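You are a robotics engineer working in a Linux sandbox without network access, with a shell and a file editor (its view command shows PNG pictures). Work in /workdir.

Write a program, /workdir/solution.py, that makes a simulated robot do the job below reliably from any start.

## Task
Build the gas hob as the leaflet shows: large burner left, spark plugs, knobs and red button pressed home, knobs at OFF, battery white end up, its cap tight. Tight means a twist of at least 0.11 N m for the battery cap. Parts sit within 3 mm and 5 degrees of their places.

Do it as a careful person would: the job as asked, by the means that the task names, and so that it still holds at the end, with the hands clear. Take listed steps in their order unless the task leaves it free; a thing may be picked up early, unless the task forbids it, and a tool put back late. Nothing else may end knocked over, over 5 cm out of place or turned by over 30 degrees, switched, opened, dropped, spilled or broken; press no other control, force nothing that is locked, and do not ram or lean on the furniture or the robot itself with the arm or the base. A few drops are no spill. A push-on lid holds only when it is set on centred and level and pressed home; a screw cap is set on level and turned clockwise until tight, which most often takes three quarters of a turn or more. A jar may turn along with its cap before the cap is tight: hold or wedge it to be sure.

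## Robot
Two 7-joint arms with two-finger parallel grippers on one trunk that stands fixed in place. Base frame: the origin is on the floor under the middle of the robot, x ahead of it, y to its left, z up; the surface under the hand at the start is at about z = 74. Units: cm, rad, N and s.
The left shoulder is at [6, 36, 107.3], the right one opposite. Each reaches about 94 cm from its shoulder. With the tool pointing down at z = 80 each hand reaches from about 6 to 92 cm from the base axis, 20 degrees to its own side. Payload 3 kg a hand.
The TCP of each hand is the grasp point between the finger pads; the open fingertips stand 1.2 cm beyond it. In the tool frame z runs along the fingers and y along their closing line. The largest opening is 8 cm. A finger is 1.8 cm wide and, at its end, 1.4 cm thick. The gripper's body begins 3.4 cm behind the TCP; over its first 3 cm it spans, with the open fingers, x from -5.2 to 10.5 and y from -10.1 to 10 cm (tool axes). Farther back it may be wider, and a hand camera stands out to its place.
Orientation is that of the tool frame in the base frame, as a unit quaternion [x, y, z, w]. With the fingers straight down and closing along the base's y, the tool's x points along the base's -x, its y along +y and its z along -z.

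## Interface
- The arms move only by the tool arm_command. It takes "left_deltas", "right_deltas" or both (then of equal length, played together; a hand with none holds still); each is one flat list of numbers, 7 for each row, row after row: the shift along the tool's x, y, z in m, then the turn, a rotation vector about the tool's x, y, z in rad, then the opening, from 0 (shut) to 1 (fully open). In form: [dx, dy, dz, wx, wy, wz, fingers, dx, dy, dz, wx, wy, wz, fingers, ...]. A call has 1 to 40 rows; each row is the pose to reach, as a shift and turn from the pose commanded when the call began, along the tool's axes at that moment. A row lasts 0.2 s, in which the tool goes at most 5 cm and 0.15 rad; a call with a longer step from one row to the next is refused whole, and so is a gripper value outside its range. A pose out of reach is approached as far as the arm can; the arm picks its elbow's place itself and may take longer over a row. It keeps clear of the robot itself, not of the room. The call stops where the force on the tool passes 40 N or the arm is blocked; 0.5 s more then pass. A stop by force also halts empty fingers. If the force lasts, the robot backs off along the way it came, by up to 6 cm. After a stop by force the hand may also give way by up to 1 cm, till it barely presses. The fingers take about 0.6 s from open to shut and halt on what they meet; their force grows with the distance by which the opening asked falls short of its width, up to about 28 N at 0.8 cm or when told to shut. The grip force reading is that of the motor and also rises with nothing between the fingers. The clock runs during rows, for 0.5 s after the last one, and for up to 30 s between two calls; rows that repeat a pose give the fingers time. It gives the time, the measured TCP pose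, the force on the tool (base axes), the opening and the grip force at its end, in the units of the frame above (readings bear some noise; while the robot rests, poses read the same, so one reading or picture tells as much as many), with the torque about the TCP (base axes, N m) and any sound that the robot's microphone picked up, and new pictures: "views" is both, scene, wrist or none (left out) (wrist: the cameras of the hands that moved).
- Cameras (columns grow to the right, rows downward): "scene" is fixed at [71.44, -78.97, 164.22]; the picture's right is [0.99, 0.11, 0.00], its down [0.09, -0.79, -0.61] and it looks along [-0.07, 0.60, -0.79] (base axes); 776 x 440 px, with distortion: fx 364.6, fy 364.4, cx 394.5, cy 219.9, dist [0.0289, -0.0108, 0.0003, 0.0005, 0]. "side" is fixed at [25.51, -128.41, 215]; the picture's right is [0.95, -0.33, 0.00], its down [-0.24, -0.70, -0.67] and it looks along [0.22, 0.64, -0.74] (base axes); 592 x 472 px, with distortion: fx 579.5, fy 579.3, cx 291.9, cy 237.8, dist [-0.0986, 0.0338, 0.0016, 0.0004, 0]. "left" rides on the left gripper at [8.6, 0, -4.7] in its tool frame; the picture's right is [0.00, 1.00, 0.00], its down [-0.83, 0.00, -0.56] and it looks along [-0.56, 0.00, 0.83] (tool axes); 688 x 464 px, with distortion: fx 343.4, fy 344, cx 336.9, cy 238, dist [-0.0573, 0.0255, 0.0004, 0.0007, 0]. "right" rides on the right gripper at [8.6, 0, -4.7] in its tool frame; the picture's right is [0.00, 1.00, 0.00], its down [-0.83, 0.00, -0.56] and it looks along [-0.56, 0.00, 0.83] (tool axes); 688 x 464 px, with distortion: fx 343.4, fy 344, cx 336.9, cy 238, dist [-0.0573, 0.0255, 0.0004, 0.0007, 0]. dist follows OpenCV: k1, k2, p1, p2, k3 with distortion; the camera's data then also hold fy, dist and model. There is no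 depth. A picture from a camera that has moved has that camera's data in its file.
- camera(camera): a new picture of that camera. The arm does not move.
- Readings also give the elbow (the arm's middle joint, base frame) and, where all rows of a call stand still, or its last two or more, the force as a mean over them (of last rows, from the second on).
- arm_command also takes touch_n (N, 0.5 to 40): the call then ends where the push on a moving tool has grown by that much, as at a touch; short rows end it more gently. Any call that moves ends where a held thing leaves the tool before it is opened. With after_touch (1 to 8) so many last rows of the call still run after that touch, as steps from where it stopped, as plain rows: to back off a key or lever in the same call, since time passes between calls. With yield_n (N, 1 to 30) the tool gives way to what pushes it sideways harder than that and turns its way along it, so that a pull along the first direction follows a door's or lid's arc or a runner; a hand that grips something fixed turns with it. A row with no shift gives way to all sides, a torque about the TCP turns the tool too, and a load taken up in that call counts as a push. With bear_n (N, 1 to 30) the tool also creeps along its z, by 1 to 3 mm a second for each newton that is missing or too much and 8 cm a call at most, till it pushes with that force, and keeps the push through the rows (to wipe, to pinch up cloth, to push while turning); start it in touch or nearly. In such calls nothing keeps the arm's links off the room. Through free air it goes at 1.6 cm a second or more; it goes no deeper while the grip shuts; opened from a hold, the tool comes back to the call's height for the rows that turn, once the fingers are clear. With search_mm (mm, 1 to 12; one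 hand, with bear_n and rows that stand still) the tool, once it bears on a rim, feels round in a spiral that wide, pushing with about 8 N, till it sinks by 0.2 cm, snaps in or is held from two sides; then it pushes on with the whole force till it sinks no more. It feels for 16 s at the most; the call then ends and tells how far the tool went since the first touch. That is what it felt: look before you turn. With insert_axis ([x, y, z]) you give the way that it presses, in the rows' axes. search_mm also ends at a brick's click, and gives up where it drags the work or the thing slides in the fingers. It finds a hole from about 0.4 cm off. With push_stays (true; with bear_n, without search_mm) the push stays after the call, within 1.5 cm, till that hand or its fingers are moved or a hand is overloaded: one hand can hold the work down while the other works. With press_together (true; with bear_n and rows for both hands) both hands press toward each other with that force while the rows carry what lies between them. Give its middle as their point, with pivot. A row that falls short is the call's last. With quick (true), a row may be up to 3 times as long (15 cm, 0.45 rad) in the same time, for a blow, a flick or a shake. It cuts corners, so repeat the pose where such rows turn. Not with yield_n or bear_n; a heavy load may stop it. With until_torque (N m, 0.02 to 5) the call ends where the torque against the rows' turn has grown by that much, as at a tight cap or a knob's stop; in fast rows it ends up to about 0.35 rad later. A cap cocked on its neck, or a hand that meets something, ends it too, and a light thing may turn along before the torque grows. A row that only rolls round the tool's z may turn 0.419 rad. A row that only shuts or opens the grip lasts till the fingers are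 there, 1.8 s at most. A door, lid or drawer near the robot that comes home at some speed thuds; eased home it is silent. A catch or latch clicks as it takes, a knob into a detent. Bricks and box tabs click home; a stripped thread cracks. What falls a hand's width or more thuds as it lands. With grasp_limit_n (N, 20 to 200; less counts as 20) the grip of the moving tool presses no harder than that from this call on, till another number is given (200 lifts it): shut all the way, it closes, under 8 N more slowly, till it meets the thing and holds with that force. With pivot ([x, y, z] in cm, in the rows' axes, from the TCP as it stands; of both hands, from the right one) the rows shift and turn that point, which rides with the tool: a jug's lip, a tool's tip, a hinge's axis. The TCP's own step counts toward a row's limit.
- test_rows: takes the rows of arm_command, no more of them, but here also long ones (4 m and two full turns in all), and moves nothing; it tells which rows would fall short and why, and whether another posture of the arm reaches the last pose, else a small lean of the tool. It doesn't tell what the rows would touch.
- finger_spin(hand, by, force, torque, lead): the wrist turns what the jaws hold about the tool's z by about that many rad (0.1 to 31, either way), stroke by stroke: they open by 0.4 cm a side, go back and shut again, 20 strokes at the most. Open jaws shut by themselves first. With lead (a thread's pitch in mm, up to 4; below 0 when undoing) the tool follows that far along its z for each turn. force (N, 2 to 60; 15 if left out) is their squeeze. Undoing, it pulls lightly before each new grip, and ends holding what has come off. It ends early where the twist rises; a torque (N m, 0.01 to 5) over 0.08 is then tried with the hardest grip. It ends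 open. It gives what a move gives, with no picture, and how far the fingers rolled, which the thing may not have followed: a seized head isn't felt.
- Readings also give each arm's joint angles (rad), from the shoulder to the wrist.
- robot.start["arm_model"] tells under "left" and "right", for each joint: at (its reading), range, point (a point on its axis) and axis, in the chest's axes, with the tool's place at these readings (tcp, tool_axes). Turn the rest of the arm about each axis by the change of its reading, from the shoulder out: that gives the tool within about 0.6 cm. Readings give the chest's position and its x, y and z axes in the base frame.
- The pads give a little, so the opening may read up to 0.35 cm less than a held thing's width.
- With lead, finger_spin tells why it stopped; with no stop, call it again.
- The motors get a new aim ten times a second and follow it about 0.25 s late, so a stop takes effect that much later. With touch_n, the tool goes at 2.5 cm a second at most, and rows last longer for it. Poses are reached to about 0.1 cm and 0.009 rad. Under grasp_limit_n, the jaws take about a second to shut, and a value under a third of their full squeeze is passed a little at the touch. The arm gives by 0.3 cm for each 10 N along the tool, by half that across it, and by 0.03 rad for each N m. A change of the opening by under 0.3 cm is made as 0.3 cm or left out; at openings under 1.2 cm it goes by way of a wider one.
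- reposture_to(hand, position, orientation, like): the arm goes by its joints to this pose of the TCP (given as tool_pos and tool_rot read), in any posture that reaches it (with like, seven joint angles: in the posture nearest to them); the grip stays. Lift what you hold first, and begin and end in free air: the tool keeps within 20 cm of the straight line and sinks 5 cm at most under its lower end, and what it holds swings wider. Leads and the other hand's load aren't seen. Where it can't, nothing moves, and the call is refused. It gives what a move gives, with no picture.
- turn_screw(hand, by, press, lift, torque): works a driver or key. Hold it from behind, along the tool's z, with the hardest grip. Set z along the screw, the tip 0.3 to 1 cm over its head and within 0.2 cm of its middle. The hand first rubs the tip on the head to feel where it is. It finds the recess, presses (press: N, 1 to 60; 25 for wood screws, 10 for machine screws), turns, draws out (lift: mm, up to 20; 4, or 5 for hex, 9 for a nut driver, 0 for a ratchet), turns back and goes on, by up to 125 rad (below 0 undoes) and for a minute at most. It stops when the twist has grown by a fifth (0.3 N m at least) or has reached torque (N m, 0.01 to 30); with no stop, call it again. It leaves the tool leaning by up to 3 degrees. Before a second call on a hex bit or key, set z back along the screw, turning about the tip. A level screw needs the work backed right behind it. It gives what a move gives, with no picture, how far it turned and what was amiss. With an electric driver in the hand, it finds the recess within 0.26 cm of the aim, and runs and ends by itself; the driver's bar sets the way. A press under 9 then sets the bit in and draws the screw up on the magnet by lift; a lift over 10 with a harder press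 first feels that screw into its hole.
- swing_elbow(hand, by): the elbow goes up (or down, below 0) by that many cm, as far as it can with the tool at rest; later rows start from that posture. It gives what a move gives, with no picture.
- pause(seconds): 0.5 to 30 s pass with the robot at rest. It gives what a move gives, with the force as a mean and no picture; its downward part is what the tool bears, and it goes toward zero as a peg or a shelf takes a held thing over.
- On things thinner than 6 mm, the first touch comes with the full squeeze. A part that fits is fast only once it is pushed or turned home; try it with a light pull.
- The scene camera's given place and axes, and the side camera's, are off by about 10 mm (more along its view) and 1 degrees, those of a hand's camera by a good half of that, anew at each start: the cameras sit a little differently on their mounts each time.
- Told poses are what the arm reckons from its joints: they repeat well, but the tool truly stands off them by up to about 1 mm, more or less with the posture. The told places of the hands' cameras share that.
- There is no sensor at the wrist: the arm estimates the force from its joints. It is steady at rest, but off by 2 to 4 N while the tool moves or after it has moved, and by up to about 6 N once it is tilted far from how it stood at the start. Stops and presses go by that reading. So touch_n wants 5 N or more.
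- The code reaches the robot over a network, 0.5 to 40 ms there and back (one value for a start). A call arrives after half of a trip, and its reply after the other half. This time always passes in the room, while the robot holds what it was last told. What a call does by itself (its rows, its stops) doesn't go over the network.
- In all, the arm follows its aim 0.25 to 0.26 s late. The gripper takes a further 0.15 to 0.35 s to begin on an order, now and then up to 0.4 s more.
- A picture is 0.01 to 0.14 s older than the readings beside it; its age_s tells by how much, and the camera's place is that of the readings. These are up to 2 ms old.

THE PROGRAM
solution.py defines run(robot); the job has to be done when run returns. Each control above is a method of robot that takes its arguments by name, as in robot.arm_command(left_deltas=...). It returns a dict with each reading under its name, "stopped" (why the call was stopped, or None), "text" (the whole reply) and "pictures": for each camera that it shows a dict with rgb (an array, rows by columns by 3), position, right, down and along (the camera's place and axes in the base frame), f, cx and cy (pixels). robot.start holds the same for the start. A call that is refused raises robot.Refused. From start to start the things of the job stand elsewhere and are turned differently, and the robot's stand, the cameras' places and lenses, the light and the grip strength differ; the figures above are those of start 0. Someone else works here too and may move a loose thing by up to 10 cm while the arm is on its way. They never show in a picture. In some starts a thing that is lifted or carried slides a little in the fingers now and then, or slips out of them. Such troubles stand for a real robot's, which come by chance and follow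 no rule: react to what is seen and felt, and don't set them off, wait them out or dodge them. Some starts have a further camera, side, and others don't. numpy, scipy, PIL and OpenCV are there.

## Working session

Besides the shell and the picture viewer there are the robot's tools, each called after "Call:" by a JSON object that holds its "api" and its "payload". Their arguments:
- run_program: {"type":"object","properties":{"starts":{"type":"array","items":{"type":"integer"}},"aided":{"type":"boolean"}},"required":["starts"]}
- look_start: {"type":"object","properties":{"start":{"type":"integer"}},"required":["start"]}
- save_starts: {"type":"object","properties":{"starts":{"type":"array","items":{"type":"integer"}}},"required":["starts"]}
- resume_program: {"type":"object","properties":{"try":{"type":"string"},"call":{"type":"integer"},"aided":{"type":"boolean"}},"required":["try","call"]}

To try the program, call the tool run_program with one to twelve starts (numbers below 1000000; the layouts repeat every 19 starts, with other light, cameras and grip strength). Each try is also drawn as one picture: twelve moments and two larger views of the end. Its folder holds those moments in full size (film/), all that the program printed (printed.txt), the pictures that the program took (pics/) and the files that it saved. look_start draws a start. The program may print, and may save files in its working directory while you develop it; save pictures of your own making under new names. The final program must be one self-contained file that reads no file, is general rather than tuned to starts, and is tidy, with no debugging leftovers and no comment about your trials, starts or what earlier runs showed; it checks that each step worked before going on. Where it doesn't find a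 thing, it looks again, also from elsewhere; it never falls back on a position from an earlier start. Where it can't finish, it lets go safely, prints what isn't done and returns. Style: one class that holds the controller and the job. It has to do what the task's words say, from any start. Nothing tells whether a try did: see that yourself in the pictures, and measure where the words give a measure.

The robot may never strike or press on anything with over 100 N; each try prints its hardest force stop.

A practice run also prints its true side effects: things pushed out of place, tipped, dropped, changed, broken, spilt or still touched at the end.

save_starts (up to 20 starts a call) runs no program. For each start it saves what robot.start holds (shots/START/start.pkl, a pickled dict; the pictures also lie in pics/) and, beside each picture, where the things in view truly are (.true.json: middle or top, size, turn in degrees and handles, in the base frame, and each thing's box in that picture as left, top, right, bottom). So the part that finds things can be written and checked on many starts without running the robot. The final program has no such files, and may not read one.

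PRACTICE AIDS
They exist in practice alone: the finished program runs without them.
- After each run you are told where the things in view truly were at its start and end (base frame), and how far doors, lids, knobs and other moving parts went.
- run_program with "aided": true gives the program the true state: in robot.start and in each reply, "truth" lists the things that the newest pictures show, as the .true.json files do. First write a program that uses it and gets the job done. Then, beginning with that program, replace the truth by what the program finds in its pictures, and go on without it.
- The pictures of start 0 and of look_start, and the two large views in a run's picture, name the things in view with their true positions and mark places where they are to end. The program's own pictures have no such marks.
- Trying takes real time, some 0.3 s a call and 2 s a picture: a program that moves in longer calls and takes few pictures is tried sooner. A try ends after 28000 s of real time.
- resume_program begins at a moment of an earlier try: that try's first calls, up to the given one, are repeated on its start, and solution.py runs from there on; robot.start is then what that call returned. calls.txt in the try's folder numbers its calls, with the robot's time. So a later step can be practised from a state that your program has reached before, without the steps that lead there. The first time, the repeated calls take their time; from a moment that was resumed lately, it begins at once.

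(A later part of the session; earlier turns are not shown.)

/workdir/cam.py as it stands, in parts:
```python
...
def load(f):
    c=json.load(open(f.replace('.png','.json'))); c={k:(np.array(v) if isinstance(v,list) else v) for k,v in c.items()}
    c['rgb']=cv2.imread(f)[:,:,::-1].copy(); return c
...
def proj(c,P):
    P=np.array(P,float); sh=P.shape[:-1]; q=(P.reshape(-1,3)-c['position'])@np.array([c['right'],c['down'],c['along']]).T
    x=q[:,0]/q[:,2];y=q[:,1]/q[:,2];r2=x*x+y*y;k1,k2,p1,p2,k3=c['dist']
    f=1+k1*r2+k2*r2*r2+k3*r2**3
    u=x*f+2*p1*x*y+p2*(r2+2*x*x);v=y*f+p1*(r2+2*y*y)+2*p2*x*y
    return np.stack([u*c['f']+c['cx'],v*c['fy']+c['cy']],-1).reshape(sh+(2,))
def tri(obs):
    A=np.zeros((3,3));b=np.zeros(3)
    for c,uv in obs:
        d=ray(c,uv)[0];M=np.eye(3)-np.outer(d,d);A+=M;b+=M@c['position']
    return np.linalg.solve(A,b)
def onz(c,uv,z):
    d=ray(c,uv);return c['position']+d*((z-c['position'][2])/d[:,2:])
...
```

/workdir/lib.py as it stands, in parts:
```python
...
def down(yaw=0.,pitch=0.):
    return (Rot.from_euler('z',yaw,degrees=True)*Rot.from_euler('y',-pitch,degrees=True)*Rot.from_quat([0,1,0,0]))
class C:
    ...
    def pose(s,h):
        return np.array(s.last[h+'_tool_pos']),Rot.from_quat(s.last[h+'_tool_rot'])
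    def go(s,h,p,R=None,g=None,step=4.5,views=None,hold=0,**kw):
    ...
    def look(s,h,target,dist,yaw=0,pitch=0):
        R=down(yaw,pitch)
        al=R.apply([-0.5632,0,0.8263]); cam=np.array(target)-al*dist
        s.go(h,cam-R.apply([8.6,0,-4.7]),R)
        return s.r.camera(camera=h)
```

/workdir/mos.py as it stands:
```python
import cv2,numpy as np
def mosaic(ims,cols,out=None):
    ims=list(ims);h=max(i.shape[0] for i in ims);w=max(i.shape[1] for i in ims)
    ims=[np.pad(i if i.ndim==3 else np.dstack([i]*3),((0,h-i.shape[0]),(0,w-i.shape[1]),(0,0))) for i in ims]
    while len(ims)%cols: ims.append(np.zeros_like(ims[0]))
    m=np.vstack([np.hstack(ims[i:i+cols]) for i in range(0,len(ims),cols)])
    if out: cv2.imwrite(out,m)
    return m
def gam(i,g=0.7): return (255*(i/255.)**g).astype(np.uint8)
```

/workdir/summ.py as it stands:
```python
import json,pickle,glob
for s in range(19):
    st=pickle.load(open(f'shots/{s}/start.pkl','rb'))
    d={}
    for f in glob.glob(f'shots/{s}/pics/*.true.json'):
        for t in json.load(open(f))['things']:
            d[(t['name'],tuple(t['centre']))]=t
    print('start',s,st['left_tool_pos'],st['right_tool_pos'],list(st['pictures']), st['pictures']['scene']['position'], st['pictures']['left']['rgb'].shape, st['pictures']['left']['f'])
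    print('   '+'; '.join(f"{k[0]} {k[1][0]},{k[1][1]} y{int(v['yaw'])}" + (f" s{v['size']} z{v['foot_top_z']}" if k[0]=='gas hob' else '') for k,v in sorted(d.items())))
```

View /workdir/v/a.png

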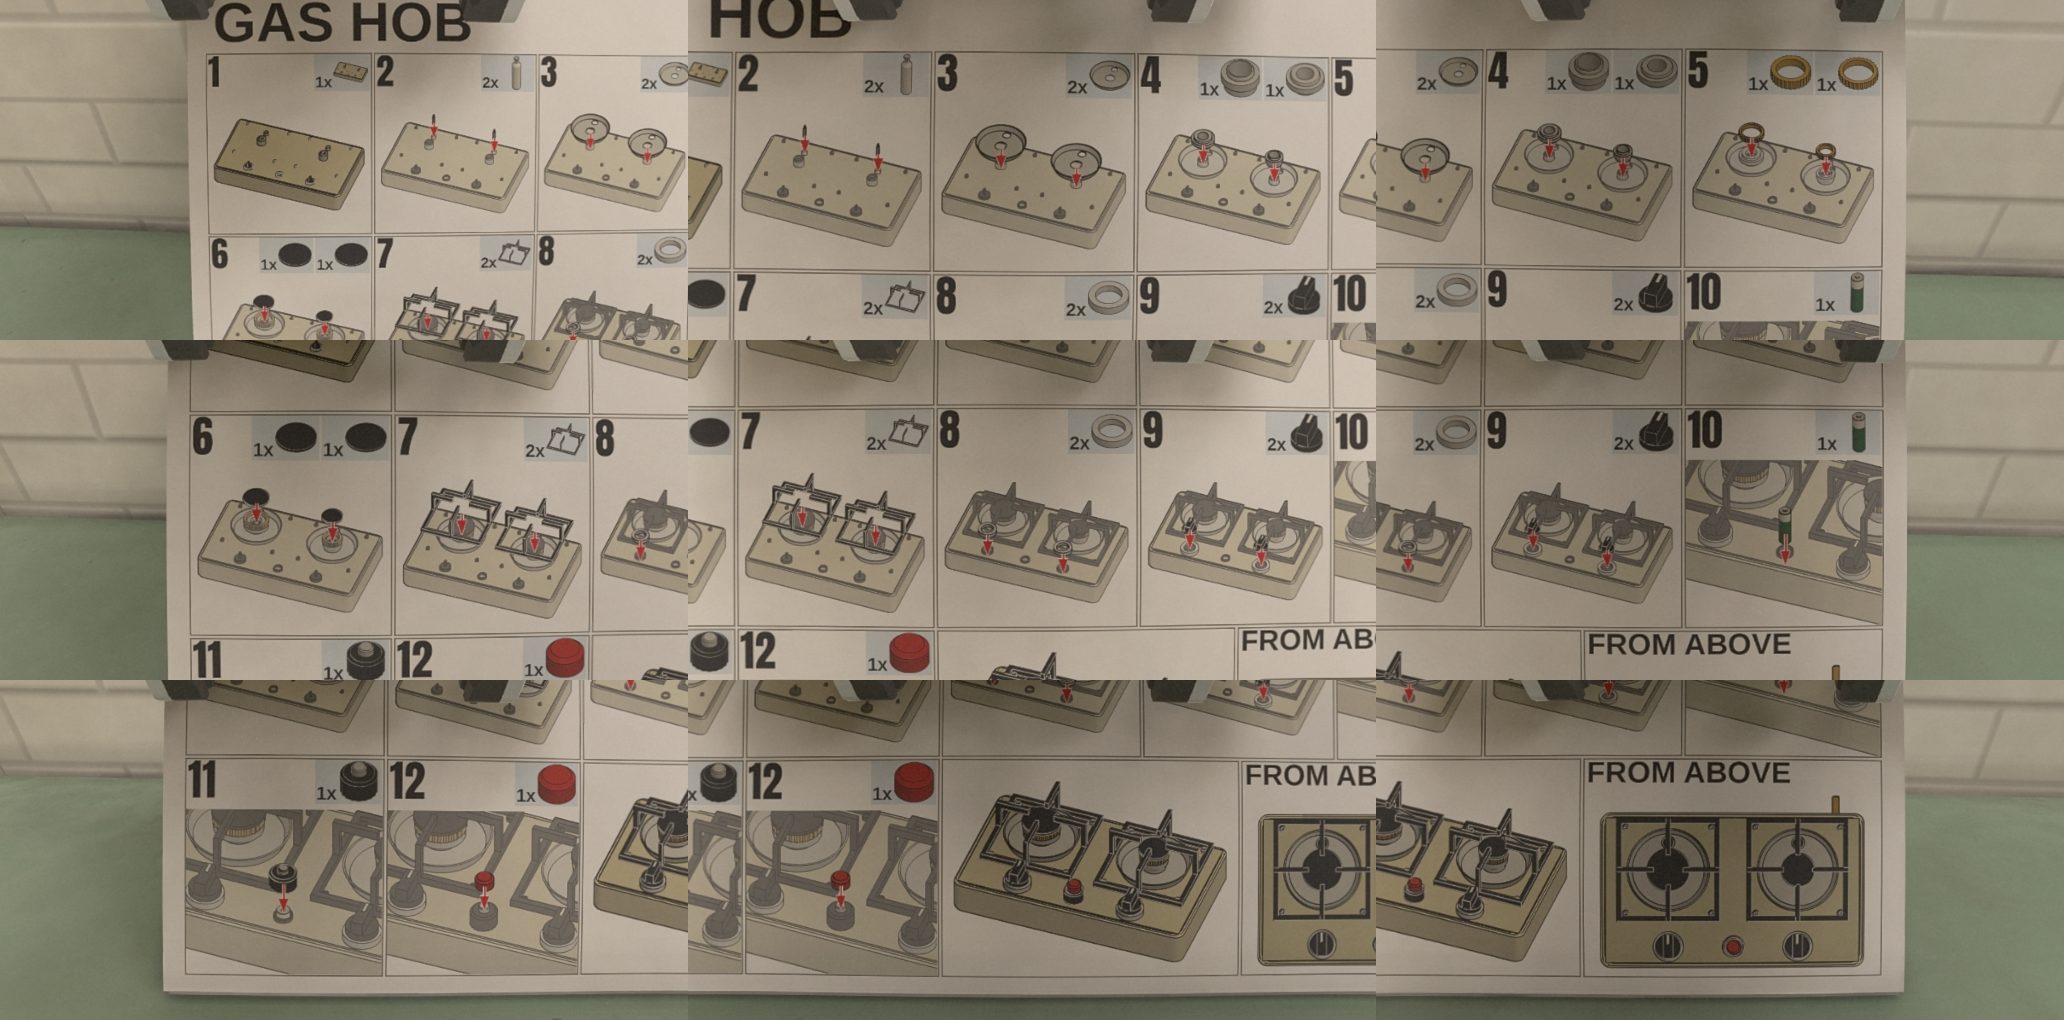

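View /workdir/v/b.png

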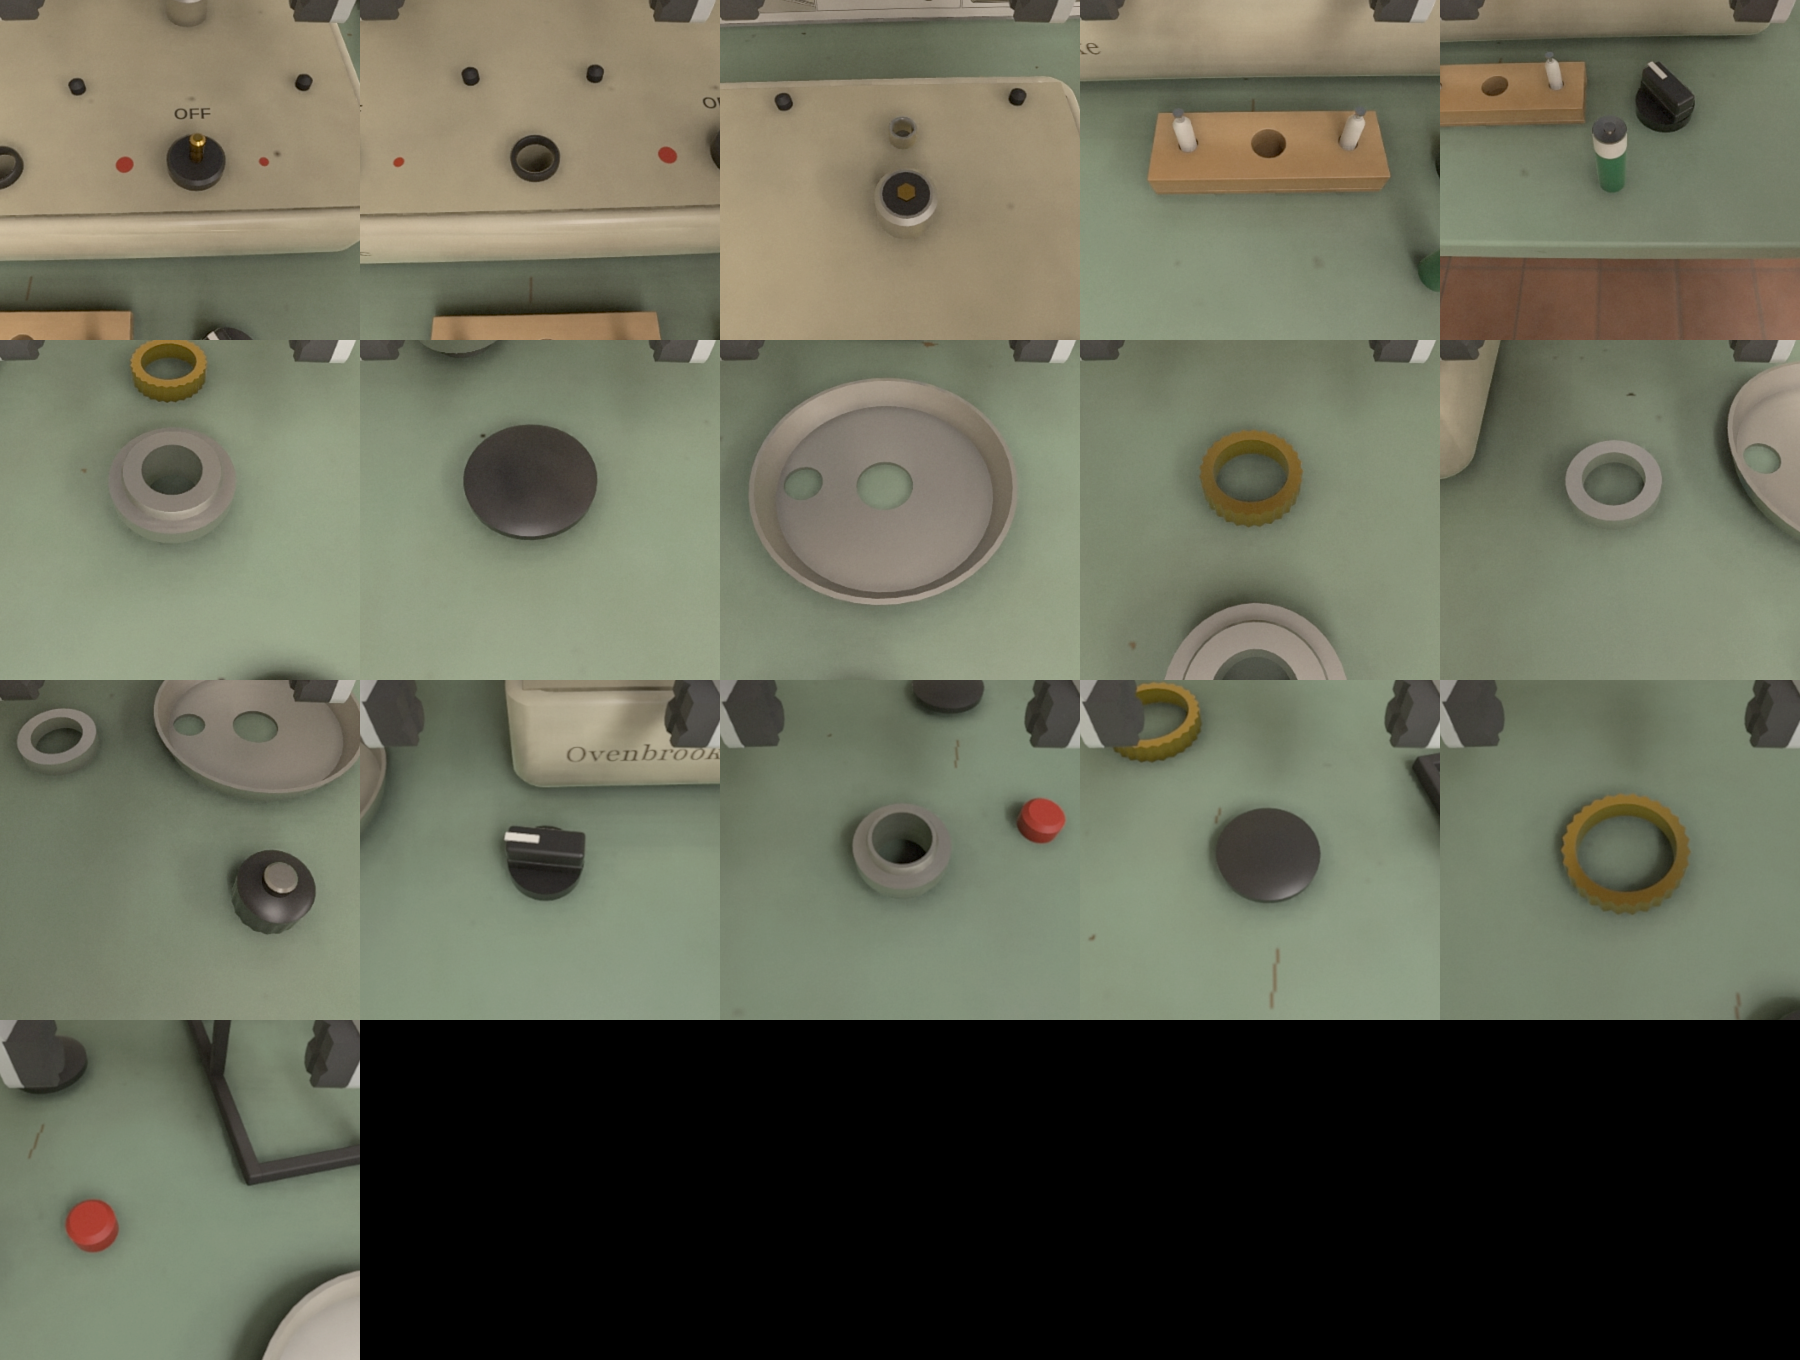

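View /workdir/v/c.png

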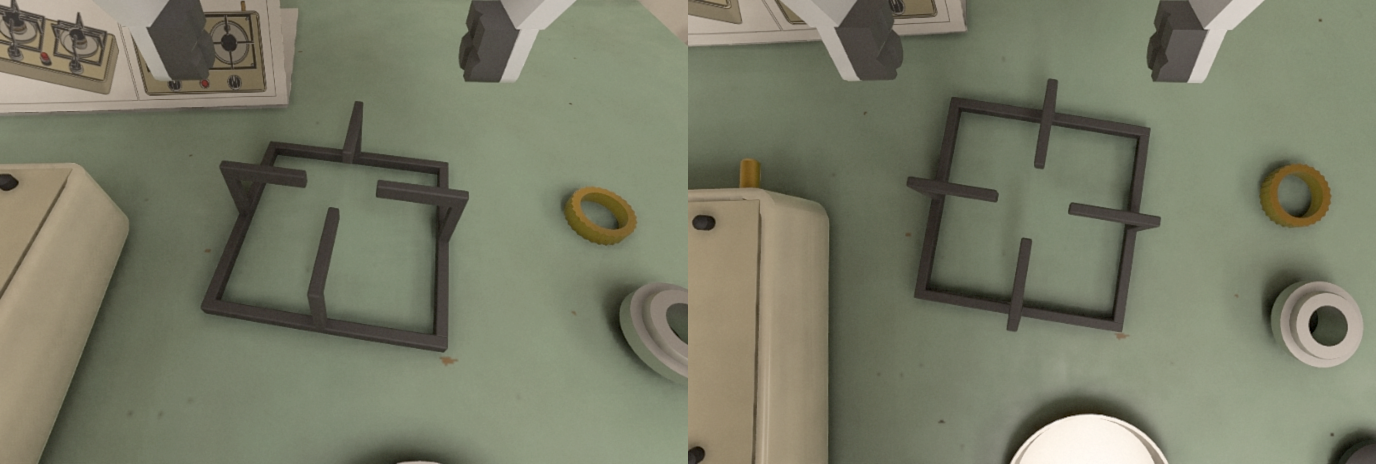

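```bash
cd /workdir
cat > solution.py <<'E'
exec(open('/workdir/lib.py').read())
def run(robot):
    c=C(robot)
    for h,o,sg in (('right','left',1),('left','right',-1)):
        c.go(o,[45,-9.5+sg*50,108],down())
        c.go(h,[50,-9.5,105],down())
        for t,d,yaw,pitch in (([55,-9.5,80],26,0,0),([55,-9.5,80],24,0,-25),([55,-9.5,80],24,60*sg,-10),([55,-9.5,80],24,110*sg,-10),([55,-9.5,80],24,160*sg,-10),([52,-9.5,80],17,50*sg,-10),([52,-9.5,80],17,0,-10),([55,-9.5,80],24,-50*sg,-10),([55,-9.5,80],24,-90*sg,-10),([55,-9.5,80],35,-20*sg,-10)):
            r=c.look(h,t,d,yaw,pitch)
            print(h,yaw,pitch,c.last[h+'_tool_pos'],c.last[h+'_tool_rot'],c.last[h+'_joint angles'],c.last['stopped'],c.last['text'].split('\n')[-3])
            pickle.dump((c.last,r),open(f'cal_{h}_{c.last["time_s"]:06.1f}.pkl','wb'))
        c.go(h,[50,-9.5,105],down())
    h='left'
    for d in ([.02,0,0],[.05,0,0],[.1,0,0],[-.02,0,0],[-.05,0,0],[-.1,0,0],[0,0,0],[0,.02,0],[0,.05,0],[0,.1,0],[0,-.02,0],[0,-.05,0],[0,-.1,0],[0,0,-1],[0,0,-1],[0,0,1],[0,0,0]):
        p,R=c.pose(h); c.go(h,p+d); q,R2=c.pose(h); print(d,(q-p).round(2),(R2*R.inv()).as_rotvec().round(3),c.last['left_ft_force'])
    c.go('left',[50,15,100],down(90))
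    c.go('right',[50,-25,100],down(90))
    r=c.look('right',[50,15,104],30,90,45)
    c.go('left',[50,15,100],down(0))
    robot.camera(camera='right')
    c.go('left',[50,15,100],down(0),g=0,hold=5); print(c.last['text'])
    robot.camera(camera='right')
    robot.camera(camera='left')
    c.go('left',[50,15,100],down(-90))
    robot.camera(camera='right')
    print(robot.camera(camera='right').keys())
E
```

```text
(no output)
```

Call:
{"api": "run_program", "payload": {"starts": [4]}}

```text
start 4: the program ran to its end; ended at 79 s after 75 calls; force stops 0; side effects: none; picture: runs/004_start4/film.png
truly, at the start (base frame, cm): gas hob middle [57.1, -9.5, 78.2], turned -88.0 degrees; drip bowl middle [44.9, 20.2, 74.7], turned -18.0 degrees; large burner base middle [59.1, -59.4, 75.2], turned -25.0 degrees; large flame ring middle [71.5, 42.6, 74.5], turned -78.0 degrees; large burner cap middle [48.5, -63.7, 74.6], turned -33.0 degrees; pan support middle [63.2, 19.7, 76.7], turned -77.0 degrees; knob bezel middle [38.3, 39.3, 74.4], turned 172.0 degrees; drip bowl middle [47.8, -44.6, 74.7], turned -1.0 degrees; small burner base middle [50.5, 38.8, 75.2], turned -126.0 degrees; small flame ring middle [67.6, -59.0, 74.5], turned 133.0 degrees; small burner cap middle [62.7, 35.9, 74.6], turned 86.0 degrees; pan support middle [66.4, -40.9, 76.7], turned 171.0 degrees; knob bezel middle [46.3, -33.9, 74.4], turned -25.0 degrees; igniter battery middle [35.6, -17.3, 76.5], turned 113.0 degrees; spark plug middle [40.9, -6.7, 76.1], turned -88.0 degrees; hob knob middle [40.9, 6.5, 75.2], turned -6.0 degrees
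truly, at the end (base frame, cm): gas hob middle [57.1, -9.5, 78.2], turned -88.0 degrees; drip bowl middle [44.9, 20.2, 74.7], turned -18.0 degrees; large burner base middle [59.1, -59.4, 75.2], turned -25.0 degrees; large flame ring middle [71.5, 42.6, 74.5], turned -78.0 degrees; large burner cap middle [48.5, -63.7, 74.6], turned -33.0 degrees; pan support middle [63.2, 19.7, 76.7], turned -77.0 degrees; knob bezel middle [38.3, 39.3, 74.4], turned 172.0 degrees; drip bowl middle [47.8, -44.6, 74.7], turned -1.0 degrees; small burner base middle [50.5, 38.8, 75.2], turned -126.0 degrees; small flame ring middle [67.6, -59.0, 74.5], turned 133.0 degrees; small burner cap middle [62.7, 35.9, 74.6], turned 86.0 degrees; pan support middle [66.4, -40.9, 76.7], turned 171.0 degrees; knob bezel middle [46.3, -33.9, 74.4], turned -25.0 degrees; igniter battery middle [35.6, -17.3, 76.5], turned 113.0 degrees; spark plug middle [40.9, -6.7, 76.1], turned -88.0 degrees; hob knob middle [40.9, 6.5, 75.2], turned -6.0 degrees
, 0.944, 1.552] None left joints allow a turn about the tool's z of: [5.76, -0.524]
left 90 -10 [54.92, -11.8, 95.79] [0.705, -0.705, 0.059, 0.062] [1.063, 0.497, -0.356, 1.735, 0.393, 0.857, 2.079] None left joints allow a turn about the tool's z of: [6.283, 0.0]
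left 20 -10 [48.74, -11.72, 105.78] [-0.172, 0.981, -0.017, -0.084] [0.946, 0.337, -0.173, 1.644, 0.225, 1.244, 1.047] None left joints allow a turn about the tool's z of: [4.887, -1.047]
[0.02, 0, 0] [ 0.03  0.01 -0.02] [ 0.002 -0.     0.004] [-3.0, -1.1, -0.7]
[0.05, 0, 0] [ 0.14  0.01 -0.02] [0. 0. 0.] [-3.1, -0.3, 0.2]
[0.1, 0, 0] [ 0.04 -0.06  0.01] [0. 0. 0.] [-3.4, -0.6, -0.1]
[-0.02, 0, 0] [ 0.01 -0.01  0.01] [0. 0. 0.] [-3.5, -0.7, 0.1]
[-0.05, 0, 0] [-0.05  0.04 -0.01] [0. 0. 0.] [-3.4, -0.9, 0.6]
[-0.1, 0, 0] [-0.11 -0.03 -0.01] [-0.002 -0.     0.   ] [-1.9, -1.6, 0.3]
[0, 0, 0] [ 0.    0.01 -0.01] [ 0.002  0.    -0.   ] [-1.8, -1.5, 0.6]
[0, 0.02, 0] [0. 0. 0.] [0. 0. 0.] [-1.8, -1.8, 0.2]
[0, 0.05, 0] [ 0.05  0.08 -0.02] [0. 0. 0.] [-2.0, -1.6, 0.7]
[0, 0.1, 0] [-0.01  0.14  0.03] [-0.002 -0.     0.   ] [-3.3, -1.0, 0.1]
[0, -0.02, 0] [-0.01  0.   -0.02] [ 0.002  0.    -0.   ] [-3.2, -0.8, 0.1]
[0, -0.05, 0] [ 0.   -0.13 -0.01] [0. 0. 0.] [-2.5, 0.0, 1.1]
[0, -0.1, 0] [-0.05 -0.09  0.04] [-0.002 -0.     0.   ] [-1.8, -0.2, 0.8]
[0, 0, -1] [ 0.03  0.   -1.05] [ 0.002  0.    -0.   ] [-1.2, -1.0, -0.1]
[0, 0, -1] [-0.01  0.03 -0.93] [-0.002 -0.     0.   ] [-2.4, -2.2, -0.4]
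[0, 0, 1] [0.   0.   0.96] [ 0.002  0.    -0.   ] [-1.3, -1.0, -1.7]
[0, 0, 0] [-0.01  0.   -0.01] [0. 0. 0.] [-1.3, -0.8, -1.4]
time_s: 75.9
left_tool_pos: [49.96, 15.0, 100.04]
left_tool_rot: [-0.001, 1.0, 0.003, 0.0]
left_ft_force: [-0.2, -0.3, 1.2]
left_mean force: [-0.44, -0.33, 0.93]
left_moment: [0.1, 0.22, 0.08]
left_opening: 0.0
left_gripper_force: 20.8
left_joint angles: [0.934, -0.099, -0.483, 2.367, -0.066, 0.866, 0.497]
left_elbow: [11.59, 34.9, 139.51]
right_tool_pos: [50.06, -5.12, 112.41]
right_tool_rot: [-0.652, 0.654, 0.272, 0.272]
right_ft_force: [-0.5, -0.8, -0.6]
right_mean force: [-0.46, -0.9, -0.53]
right_moment: [0.36, -0.14, -0.07]
right_opening: 8.0
right_gripper_force: 0.1
right_joint angles: [0.579, -0.202, -0.122, 2.3, 0.929, 0.881, -1.674]
right_elbow: [8.0, -35.91, 139.9]
left joints allow a turn about the tool's z of: [4.189, -1.571]
chest position: [-0.01, -0.02, 107.3]
chest axes: [[1.0, 0.0, 0.0], [0.0, 1.0, 0.0], [0.0, 0.0, 1.0]]
dict_keys(['stopped', 'text', 'taken', 'pictures'])
```

```bash
cd /workdir; head -20 runs/004_start4/printed.txt | cut -c1-200; python3 -c "
from mos import *
import glob
fs=sorted(f for f in glob.glob('runs/004_start4/pics/*.png') if '000_' not in f)
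print([f[-13:] for f in fs])
ims=[gam(cv2.imread(f)[::-1,::-1]) for f in fs]
mosaic([cv2.resize(i,None,fx=.5,fy=.5,interpolation=cv2.INTER_AREA) for i in ims[:20]],5,'v/a.png')
mosaic(ims[20:25],3,'v/b.png')
"
```

```text
right 0 0 [48.95, -9.51, 96.84] [0.0, 1.0, 0.001, 0.0] [0.098, 0.014, 0.456, 2.342, -0.007, 0.785, 0.557] None right joints allow a turn about the tool's z of: [1.396, -4.189]
right 0 -25 [56.93, -9.5, 95.76] [-0.003, 0.976, 0.0, -0.217] [0.075, 0.464, 0.401, 1.731, 0.017, 1.372, 0.461] None right joints allow a turn about the tool's z of: [1.745, -4.712]
right 60 -10 [53.89, -11.46, 95.74] [-0.497, 0.863, -0.042, -0.076] [0.007, 0.215, 0.506, 2.107, -0.222, 1.011, -0.4] None right joints allow a turn about the tool's z of: [2.443, -3.665]
right 110 -10 [55.81, -11.53, 95.74] [0.817, -0.569, 0.075, 0.052] [-0.044, 0.211, 0.559, 2.142, -0.382, 0.885, -1.168] None right joints allow a turn about the tool's z of: [3.316, -2.793]
right 160 -10 [57.08, -10.3, 95.75] [0.981, -0.174, 0.087, 0.014] [-0.202, 0.22, 0.7, 2.192, -0.422, 0.7, -1.998] None right joints allow a turn about the tool's z of: [4.189, -1.92]
right 50 -10 [52.39, -8.98, 89.34] [-0.419, 0.904, -0.033, -0.078] [0.093, 0.333, 0.457, 2.131, -0.25, 0.89, -0.152] None right joints allow a turn about the tool's z of: [2.269, -4.014]
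right 0 -10 [52.61, -9.44, 89.48] [0.003, 0.996, 0.001, -0.088] [0.134, 0.312, 0.368, 2.147, -0.033, 0.857, 0.525] None right joints allow a turn about the tool's z of: [1.571, -4.712]
right -50 -10 [53.64, -7.76, 95.65] [0.419, 0.904, 0.034, -0.079] [0.194, 0.19, 0.307, 2.145, 0.147, 0.86, 1.269] None right joints allow a turn about the tool's z of: [0.873, -5.585]
right -90 -10 [54.98, -7.34, 95.82] [0.704, 0.705, 0.06, -0.063] [0.26, 0.173, 0.244, 2.19, 0.175, 0.71, 1.941] None right joints allow a turn about the tool's z of: [0.175, -6.283]
right -20 -10 [48.65, -7.21, 105.75] [0.171, 0.982, 0.015, -0.083] [0.239, -0.028, 0.309, 2.117, 0.154, 1.161, 0.824] None right joints allow a turn about the tool's z of: [1.222, -4.363]
left 0 0 [48.93, -9.51, 96.82] [0.0, 1.0, -0.003, 0.003] [0.483, 0.356, 0.358, 1.89, -0.157, 0.915, 0.916] None left joints allow a turn about the tool's z of: [5.061, -1.222]
left 0 -25 [56.89, -9.61, 95.9] [-0.001, 0.976, -0.002, -0.219] [0.417, 0.813, 0.368, 1.164, 0.024, 1.536, 0.719] None left joints allow a turn about the tool's z of: [4.712, -1.396]
left -60 -10 [53.98, -7.46, 95.6] [0.498, 0.863, 0.045, -0.077] [0.365, 0.559, 0.469, 1.611, -0.309, 1.215, -0.119] None left joints allow a turn about the tool's z of: [3.84, -2.269]
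left -110 -10 [55.72, -7.46, 95.74] [0.817, 0.57, 0.072, -0.05] [0.291, 0.562, 0.56, 1.651, -0.497, 1.133, -0.888] None left joints allow a turn about the tool's z of: [2.967, -3.142]
left -160 -10 [57.03, -8.79, 95.83] [0.981, 0.174, 0.086, -0.014] [0.173, 0.579, 0.681, 1.709, -0.627, 0.974, -1.674] None left joints allow a turn about the tool's z of: [2.094, -4.014]
left -50 -10 [52.53, -9.9, 89.31] [0.418, 0.904, 0.039, -0.079] [0.461, 0.654, 0.389, 1.613, -0.279, 1.11, 0.082] None left joints allow a turn about the tool's z of: [4.014, -2.269]
left 0 -10 [52.64, -9.53, 89.38] [0.001, 0.996, 0.0, -0.089] [0.494, 0.604, 0.293, 1.679, -0.052, 1.011, 0.778] None left joints allow a turn about the tool's z of: [4.887, -1.396]
left 50 -10 [53.57, -11.14, 95.78] [-0.42, 0.903, -0.039, -0.078] [0.585, 0.482, 0.182, 1.712, 0.112, 0.944, 1.552] None left joints allow a turn about the tool's z of: [5.76, -0.524]
left 90 -10 [54.92, -11.8, 95.79] [0.705, -0.705, 0.059, 0.062] [1.063, 0.497, -0.356, 1.735, 0.393, 0.857, 2.079] None left joints allow a turn about the tool's z of: [6.283, 0.0]
left 20 -10 [48.74, -11.72, 105.78] [-0.172, 0.981, -0.017, -0.084] [0.946, 0.337, -0.173, 1.644, 0.225, 1.244, 1.047] None left joints allow a turn about the tool's z of: [4.887, -1.047]
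['005_right.png', '007_right.png', '009_right.png', '012_right.png', '014_right.png', '017_right.png', '019_right.png', '021_right.png', '024_right.png', '026_right.png', '/032_left.png', '/035_left.png', '/037_left.png', '/039_left.png', '/042_left.png', '/044_left.png', '/047_left.png', '/049_left.png', '/051_left.png', '/054_left.png', '079_right.png', '081_right.png', '084_right.png', '/085_left.png', '087_right.png', '088_right.png']
```

View /workdir/v/a.png

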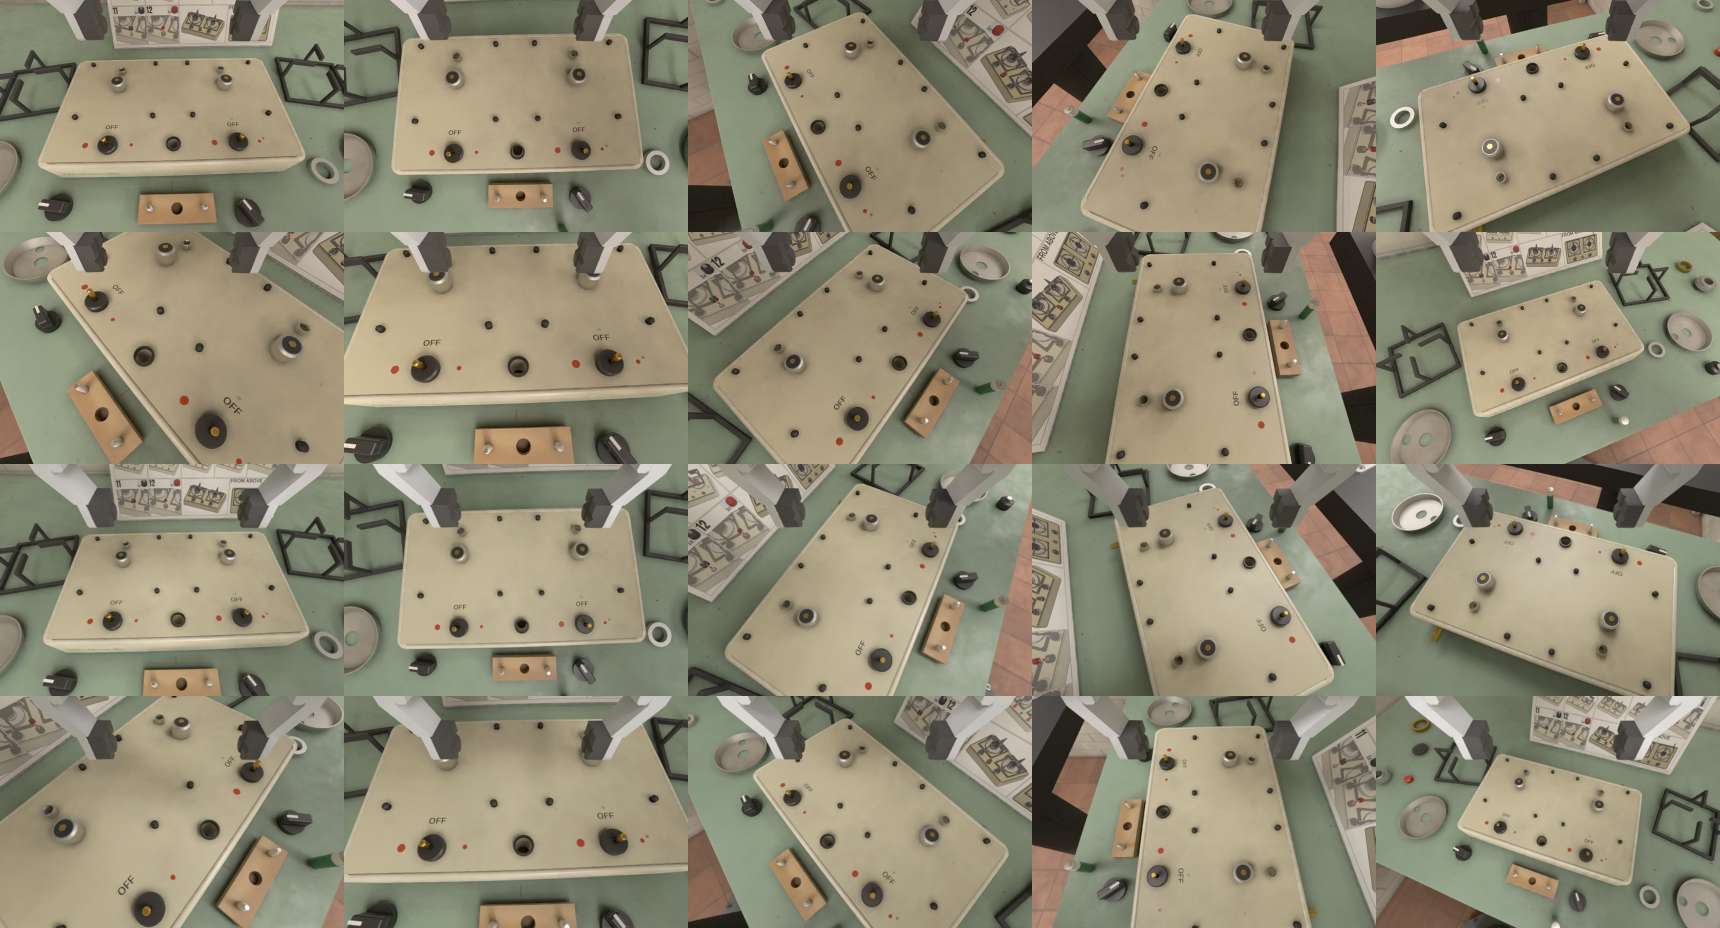

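View /workdir/v/b.png

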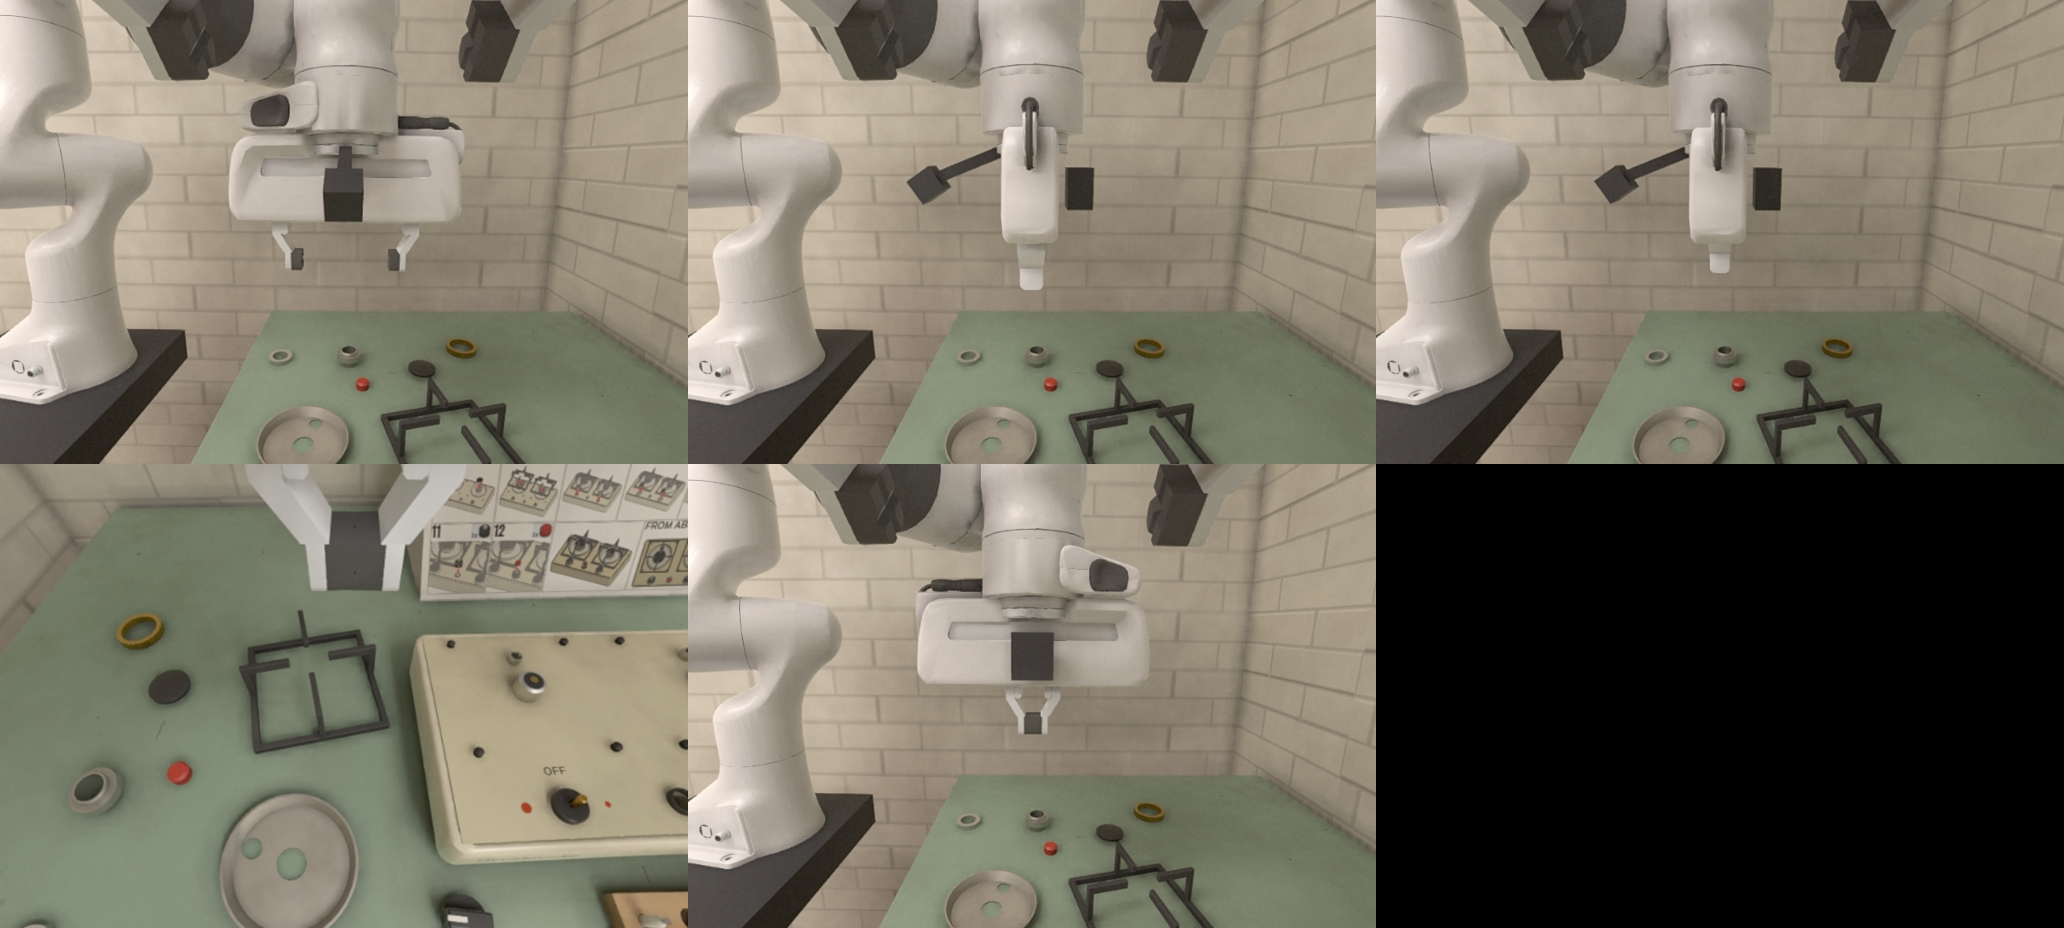

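```bash
cd /workdir; cat > ba0.py <<'E'
from cam import *
import pickle,glob
from scipy.optimize import least_squares
from scipy.spatial.transform import Rotation as Rot
V=[]
for h in ('right','left'):
    for f in sorted(glob.glob(f'runs/004_start4/cal_{h}*.pkl')):
        l,r=pickle.load(open(f,'rb')); c=r['pictures'][h]; c['h']=h;c['read']=l; V.append(c)
def corr(c,m):
    A=np.array([c['right'],c['down'],c['along']]).T
    B=A@Rot.from_rotvec(m[3:]).as_matrix()
    return dict(c,position=c['position']+A@m[:3],right=B[:,0],down=B[:,1],along=B[:,2])
def blobs(c):
    im=c['rgb'].astype(np.float32)
    bg=cv2.medianBlur(c['rgb'],41).astype(np.float32)
    d=1-im[...,1]/bg[...,1]
    n,lab,st,ce=cv2.connectedComponentsWithStats((d>0.38).astype(np.uint8))
    out=[]
    for i in range(1,n):
        if 8<st[i,4]<400:
            m=cv2.dilate((lab==i).astype(np.uint8),np.ones((3,3)))>0
            w=np.clip((d-0.2)/0.35,0,1)*m; ys,xs=np.nonzero(m)
            out.append([(xs*w[ys,xs]).sum()/w.sum(),(ys*w[ys,xs]).sum()/w.sum()])
    return np.array(out)
if __name__=='__main__':
    B=[blobs(c) for c in V]
    c=V[1]
    P=onz(c,B[1],79.8); P=P[(abs(P[:,0]-57.1)<10.5)&(abs(P[:,1]+9.5)<17)]
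    print((P-[57.1,-9.5,0]).round(2))
    for c in V[:3]:
        R=Rot.from_quat(c['read']['right_tool_rot']);print(R.inv().apply(c['position']-c['read']['right_tool_pos']),R.inv().apply(c['along']),R.inv().apply(c['right']))
    print(tri([(V[1],uv) for uv in [B[1][0]]]+[(V[0],B[0][0])]))
E
python3 ba0.py
```

```text
[[ -7.74  11.97  79.8 ]
 [ -7.25  -5.29  79.8 ]
 [ -7.58   5.79  79.8 ]
 [ -7.09 -11.47  79.8 ]
 [ -4.86   8.36  79.8 ]
 [ -4.89   8.93  79.8 ]
 [ -4.95   9.49  79.8 ]
 [ -4.37  -8.9   79.8 ]
 [ -4.4   -8.35  79.8 ]
 [ -4.45  -7.77  79.8 ]
 [ -3.36  14.8   79.8 ]
 [ -3.02   3.31  79.8 ]
 [ -2.86  -2.59  79.8 ]
 [ -2.54 -14.09  79.8 ]
 [  1.74   8.39  79.8 ]
 [  4.08  -7.23  79.8 ]
 [  5.75   9.51  79.8 ]
 [  6.49   9.53  79.8 ]
 [  7.    -8.29  79.8 ]
 [  8.13  15.12  79.8 ]
 [  8.62  -2.27  79.8 ]
 [  8.47   3.62  79.8 ]
 [  8.97 -13.78  79.8 ]
 [  9.59  13.72  79.8 ]
 [  9.31  11.48  79.8 ]
 [  9.83  15.86  79.8 ]]
[ 8.6        -0.01057997 -4.71003058] [-5.62700000e-01  2.46797853e-04  8.26602147e-01] [7.0000000e-04 1.0000018e+00 1.0000180e-04]
[ 8.59276692 -0.01575994 -4.67996883] [-5.63734437e-01 -3.26437819e-04  8.26054331e-01] [-5.91216937e-04  1.00001447e+00 -5.30677001e-05]
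[ 8.6268022   0.03138026 -4.68784589] [-5.63902114e-01 -2.21956775e-04  8.25883385e-01] [4.92740049e-04 1.00000308e+00 6.49152922e-04]
[ 42.20257617 -14.90149547  85.54615786]
```

```bash
cd /workdir; cat > ba1.py <<'E'
from ba0 import *
B=[blobs(c) for c in V]
P0=np.array([[-7.74,11.97],[-7.58,5.79],[-7.25,-5.29],[-7.09,-11.47],[-3.36,14.8],[-3.02,3.31],[-2.86,-2.59],[-2.54,-14.09],[8.13,15.12],[8.47,3.62],[8.62,-2.27],[8.97,-13.78]])+[57.1,-9.5]
P=np.c_[P0,np.full(12,79.8)]
M={'right':np.zeros(6),'left':np.zeros(6)}
for hs,gate in ((['right'],22),(['right'],8),(['right'],4),(['left'],30),(['left'],10),(['right','left'],5),(['right','left'],3)):
    obs=[]
    for i,c in enumerate(V):
        if c['h'] not in hs: continue
        uv=proj(corr(c,M[c['h']]),P)
        for j in range(12):
            d=np.linalg.norm(B[i]-uv[j],axis=1);k=d.argmin()
            if d[k]<gate: obs.append((i,j,B[i][k]))
    def res(x):
        m={'right':x[:6],'left':x[6:12]};Q=x[12:].reshape(-1,3)
        U=[proj(corr(c,m[c['h']]),Q) for c in V]
        return np.r_[np.concatenate([U[i][j]-b for i,j,b in obs]),(x-x0)*np.r_[np.full(12,.05),np.full(36,.05 if 'right' in hs else 100)]]
    x0=np.r_[M['right'],M['left'],P.ravel()]
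    s=least_squares(res,x0,loss='soft_l1',x_scale='jac');x=s.x
    M={'right':x[:6],'left':x[6:12]};P=x[12:].reshape(-1,3)
    print(len(obs),np.sqrt((s.fun[:2*len(obs)]**2).mean()),x[:12].round(4))
r=s.fun[:2*len(obs)].reshape(-1,2)
for i in range(20):
    k=[n for n,o in enumerate(obs) if o[0]==i];print(i,len(k),r[k].mean(0).round(2),r[k].std(0).round(2))
c0=P[4:].mean(0);a=(P[4]+P[8]-P[7]-P[11]);yaw=np.arctan2(-a[0],a[1]);print(c0,np.degrees(yaw))
print(Rot.from_euler('z',-yaw).apply(P-[c0[0],c0[1],0]).round(3))
pickle.dump((M,c0,yaw),open('cal4.pkl','wb'))
E
python3 ba1.py
```

```text
78 4.583328909029879 [-0.7168 -1.0148 -1.103   0.0019  0.008  -0.0311 -0.     -0.      0.
 -0.      0.      0.    ]
105 0.9279448728002674 [-5.7670e-01 -1.1073e+00 -1.1774e+00  9.0000e-04  3.5000e-03 -1.3100e-02
  0.0000e+00 -0.0000e+00  0.0000e+00 -0.0000e+00  0.0000e+00 -0.0000e+00]
110 0.39762239710988134 [-5.9410e-01 -1.1104e+00 -1.1486e+00  1.0000e-03  4.1000e-03 -1.4900e-02
  0.0000e+00 -0.0000e+00  0.0000e+00 -0.0000e+00  0.0000e+00 -0.0000e+00]
110 4.3362153251996745 [-5.9410e-01 -1.1104e+00 -1.1486e+00  1.0000e-03  4.1000e-03 -1.4900e-02
 -5.4700e-02  1.4580e-01 -1.3169e+00 -7.8000e-03  8.2000e-03 -1.0700e-02]
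109 1.2121307308434868 [-5.9410e-01 -1.1104e+00 -1.1486e+00  1.0000e-03  4.1000e-03 -1.4900e-02
 -5.7100e-02  1.3370e-01 -1.3410e+00 -8.4000e-03  8.6000e-03 -1.0900e-02]
218 0.6227840176643675 [-0.5887 -1.0986 -1.1607  0.0016  0.0042 -0.0139 -0.0306  0.13   -1.3349
 -0.0086  0.0078 -0.0102]
215 0.5150533912649213 [-0.5931 -1.0989 -1.146   0.0015  0.0043 -0.0145 -0.0296  0.1305 -1.3166
 -0.0085  0.0078 -0.011 ]
0 12 [-0.57 -0.35] [0.26 0.12]
1 12 [0.31 0.07] [0.18 0.15]
2 12 [-0.57  0.53] [0.39 0.27]
3 11 [-0.54  0.31] [0.2  0.16]
4 10 [-0.32 -0.07] [0.16 0.22]
5 8 [-0.36 -0.28] [0.72 0.57]
6 12 [0.21 0.33] [0.45 0.3 ]
7 12 [ 0.64 -0.4 ] [0.2  0.18]
8 11 [ 0.46 -0.52] [0.31 0.27]
9 12 [0.44 0.36] [0.09 0.11]
10 12 [0.07 0.1 ] [0.09 0.1 ]
11 11 [ 0.75 -0.23] [0.24 0.3 ]
12 12 [-0.66  0.42] [0.26 0.23]
13 8 [-0.05  0.81] [0.19 0.3 ]
14 11 [-0.06  0.52] [0.11 0.41]
15 6 [-0.08  0.18] [0.45 0.15]
16 10 [-0.42 -0.16] [0.19 0.13]
17 11 [ 0.29 -0.53] [0.19 0.31]
18 10 [ 0.76 -0.81] [0.26 0.44]
19 12 [-0.32 -0.17] [0.2  0.23]
[58.7011006  -9.36305186 80.45801853] 2.432747744198457
[[-10.37   11.975  80.299]
 [-10.378   5.674  80.289]
 [-10.346  -5.637  80.296]
 [-10.36  -11.925  80.331]
 [ -5.815  14.648  80.424]
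 [ -5.808   2.984  80.428]
 [ -5.814  -2.991  80.45 ]
 [ -5.827 -14.648  80.478]
 [  5.8    14.616  80.473]
 [  5.827   2.984  80.439]
 [  5.824  -2.988  80.462]
 [  5.812 -14.606  80.51 ]]
```

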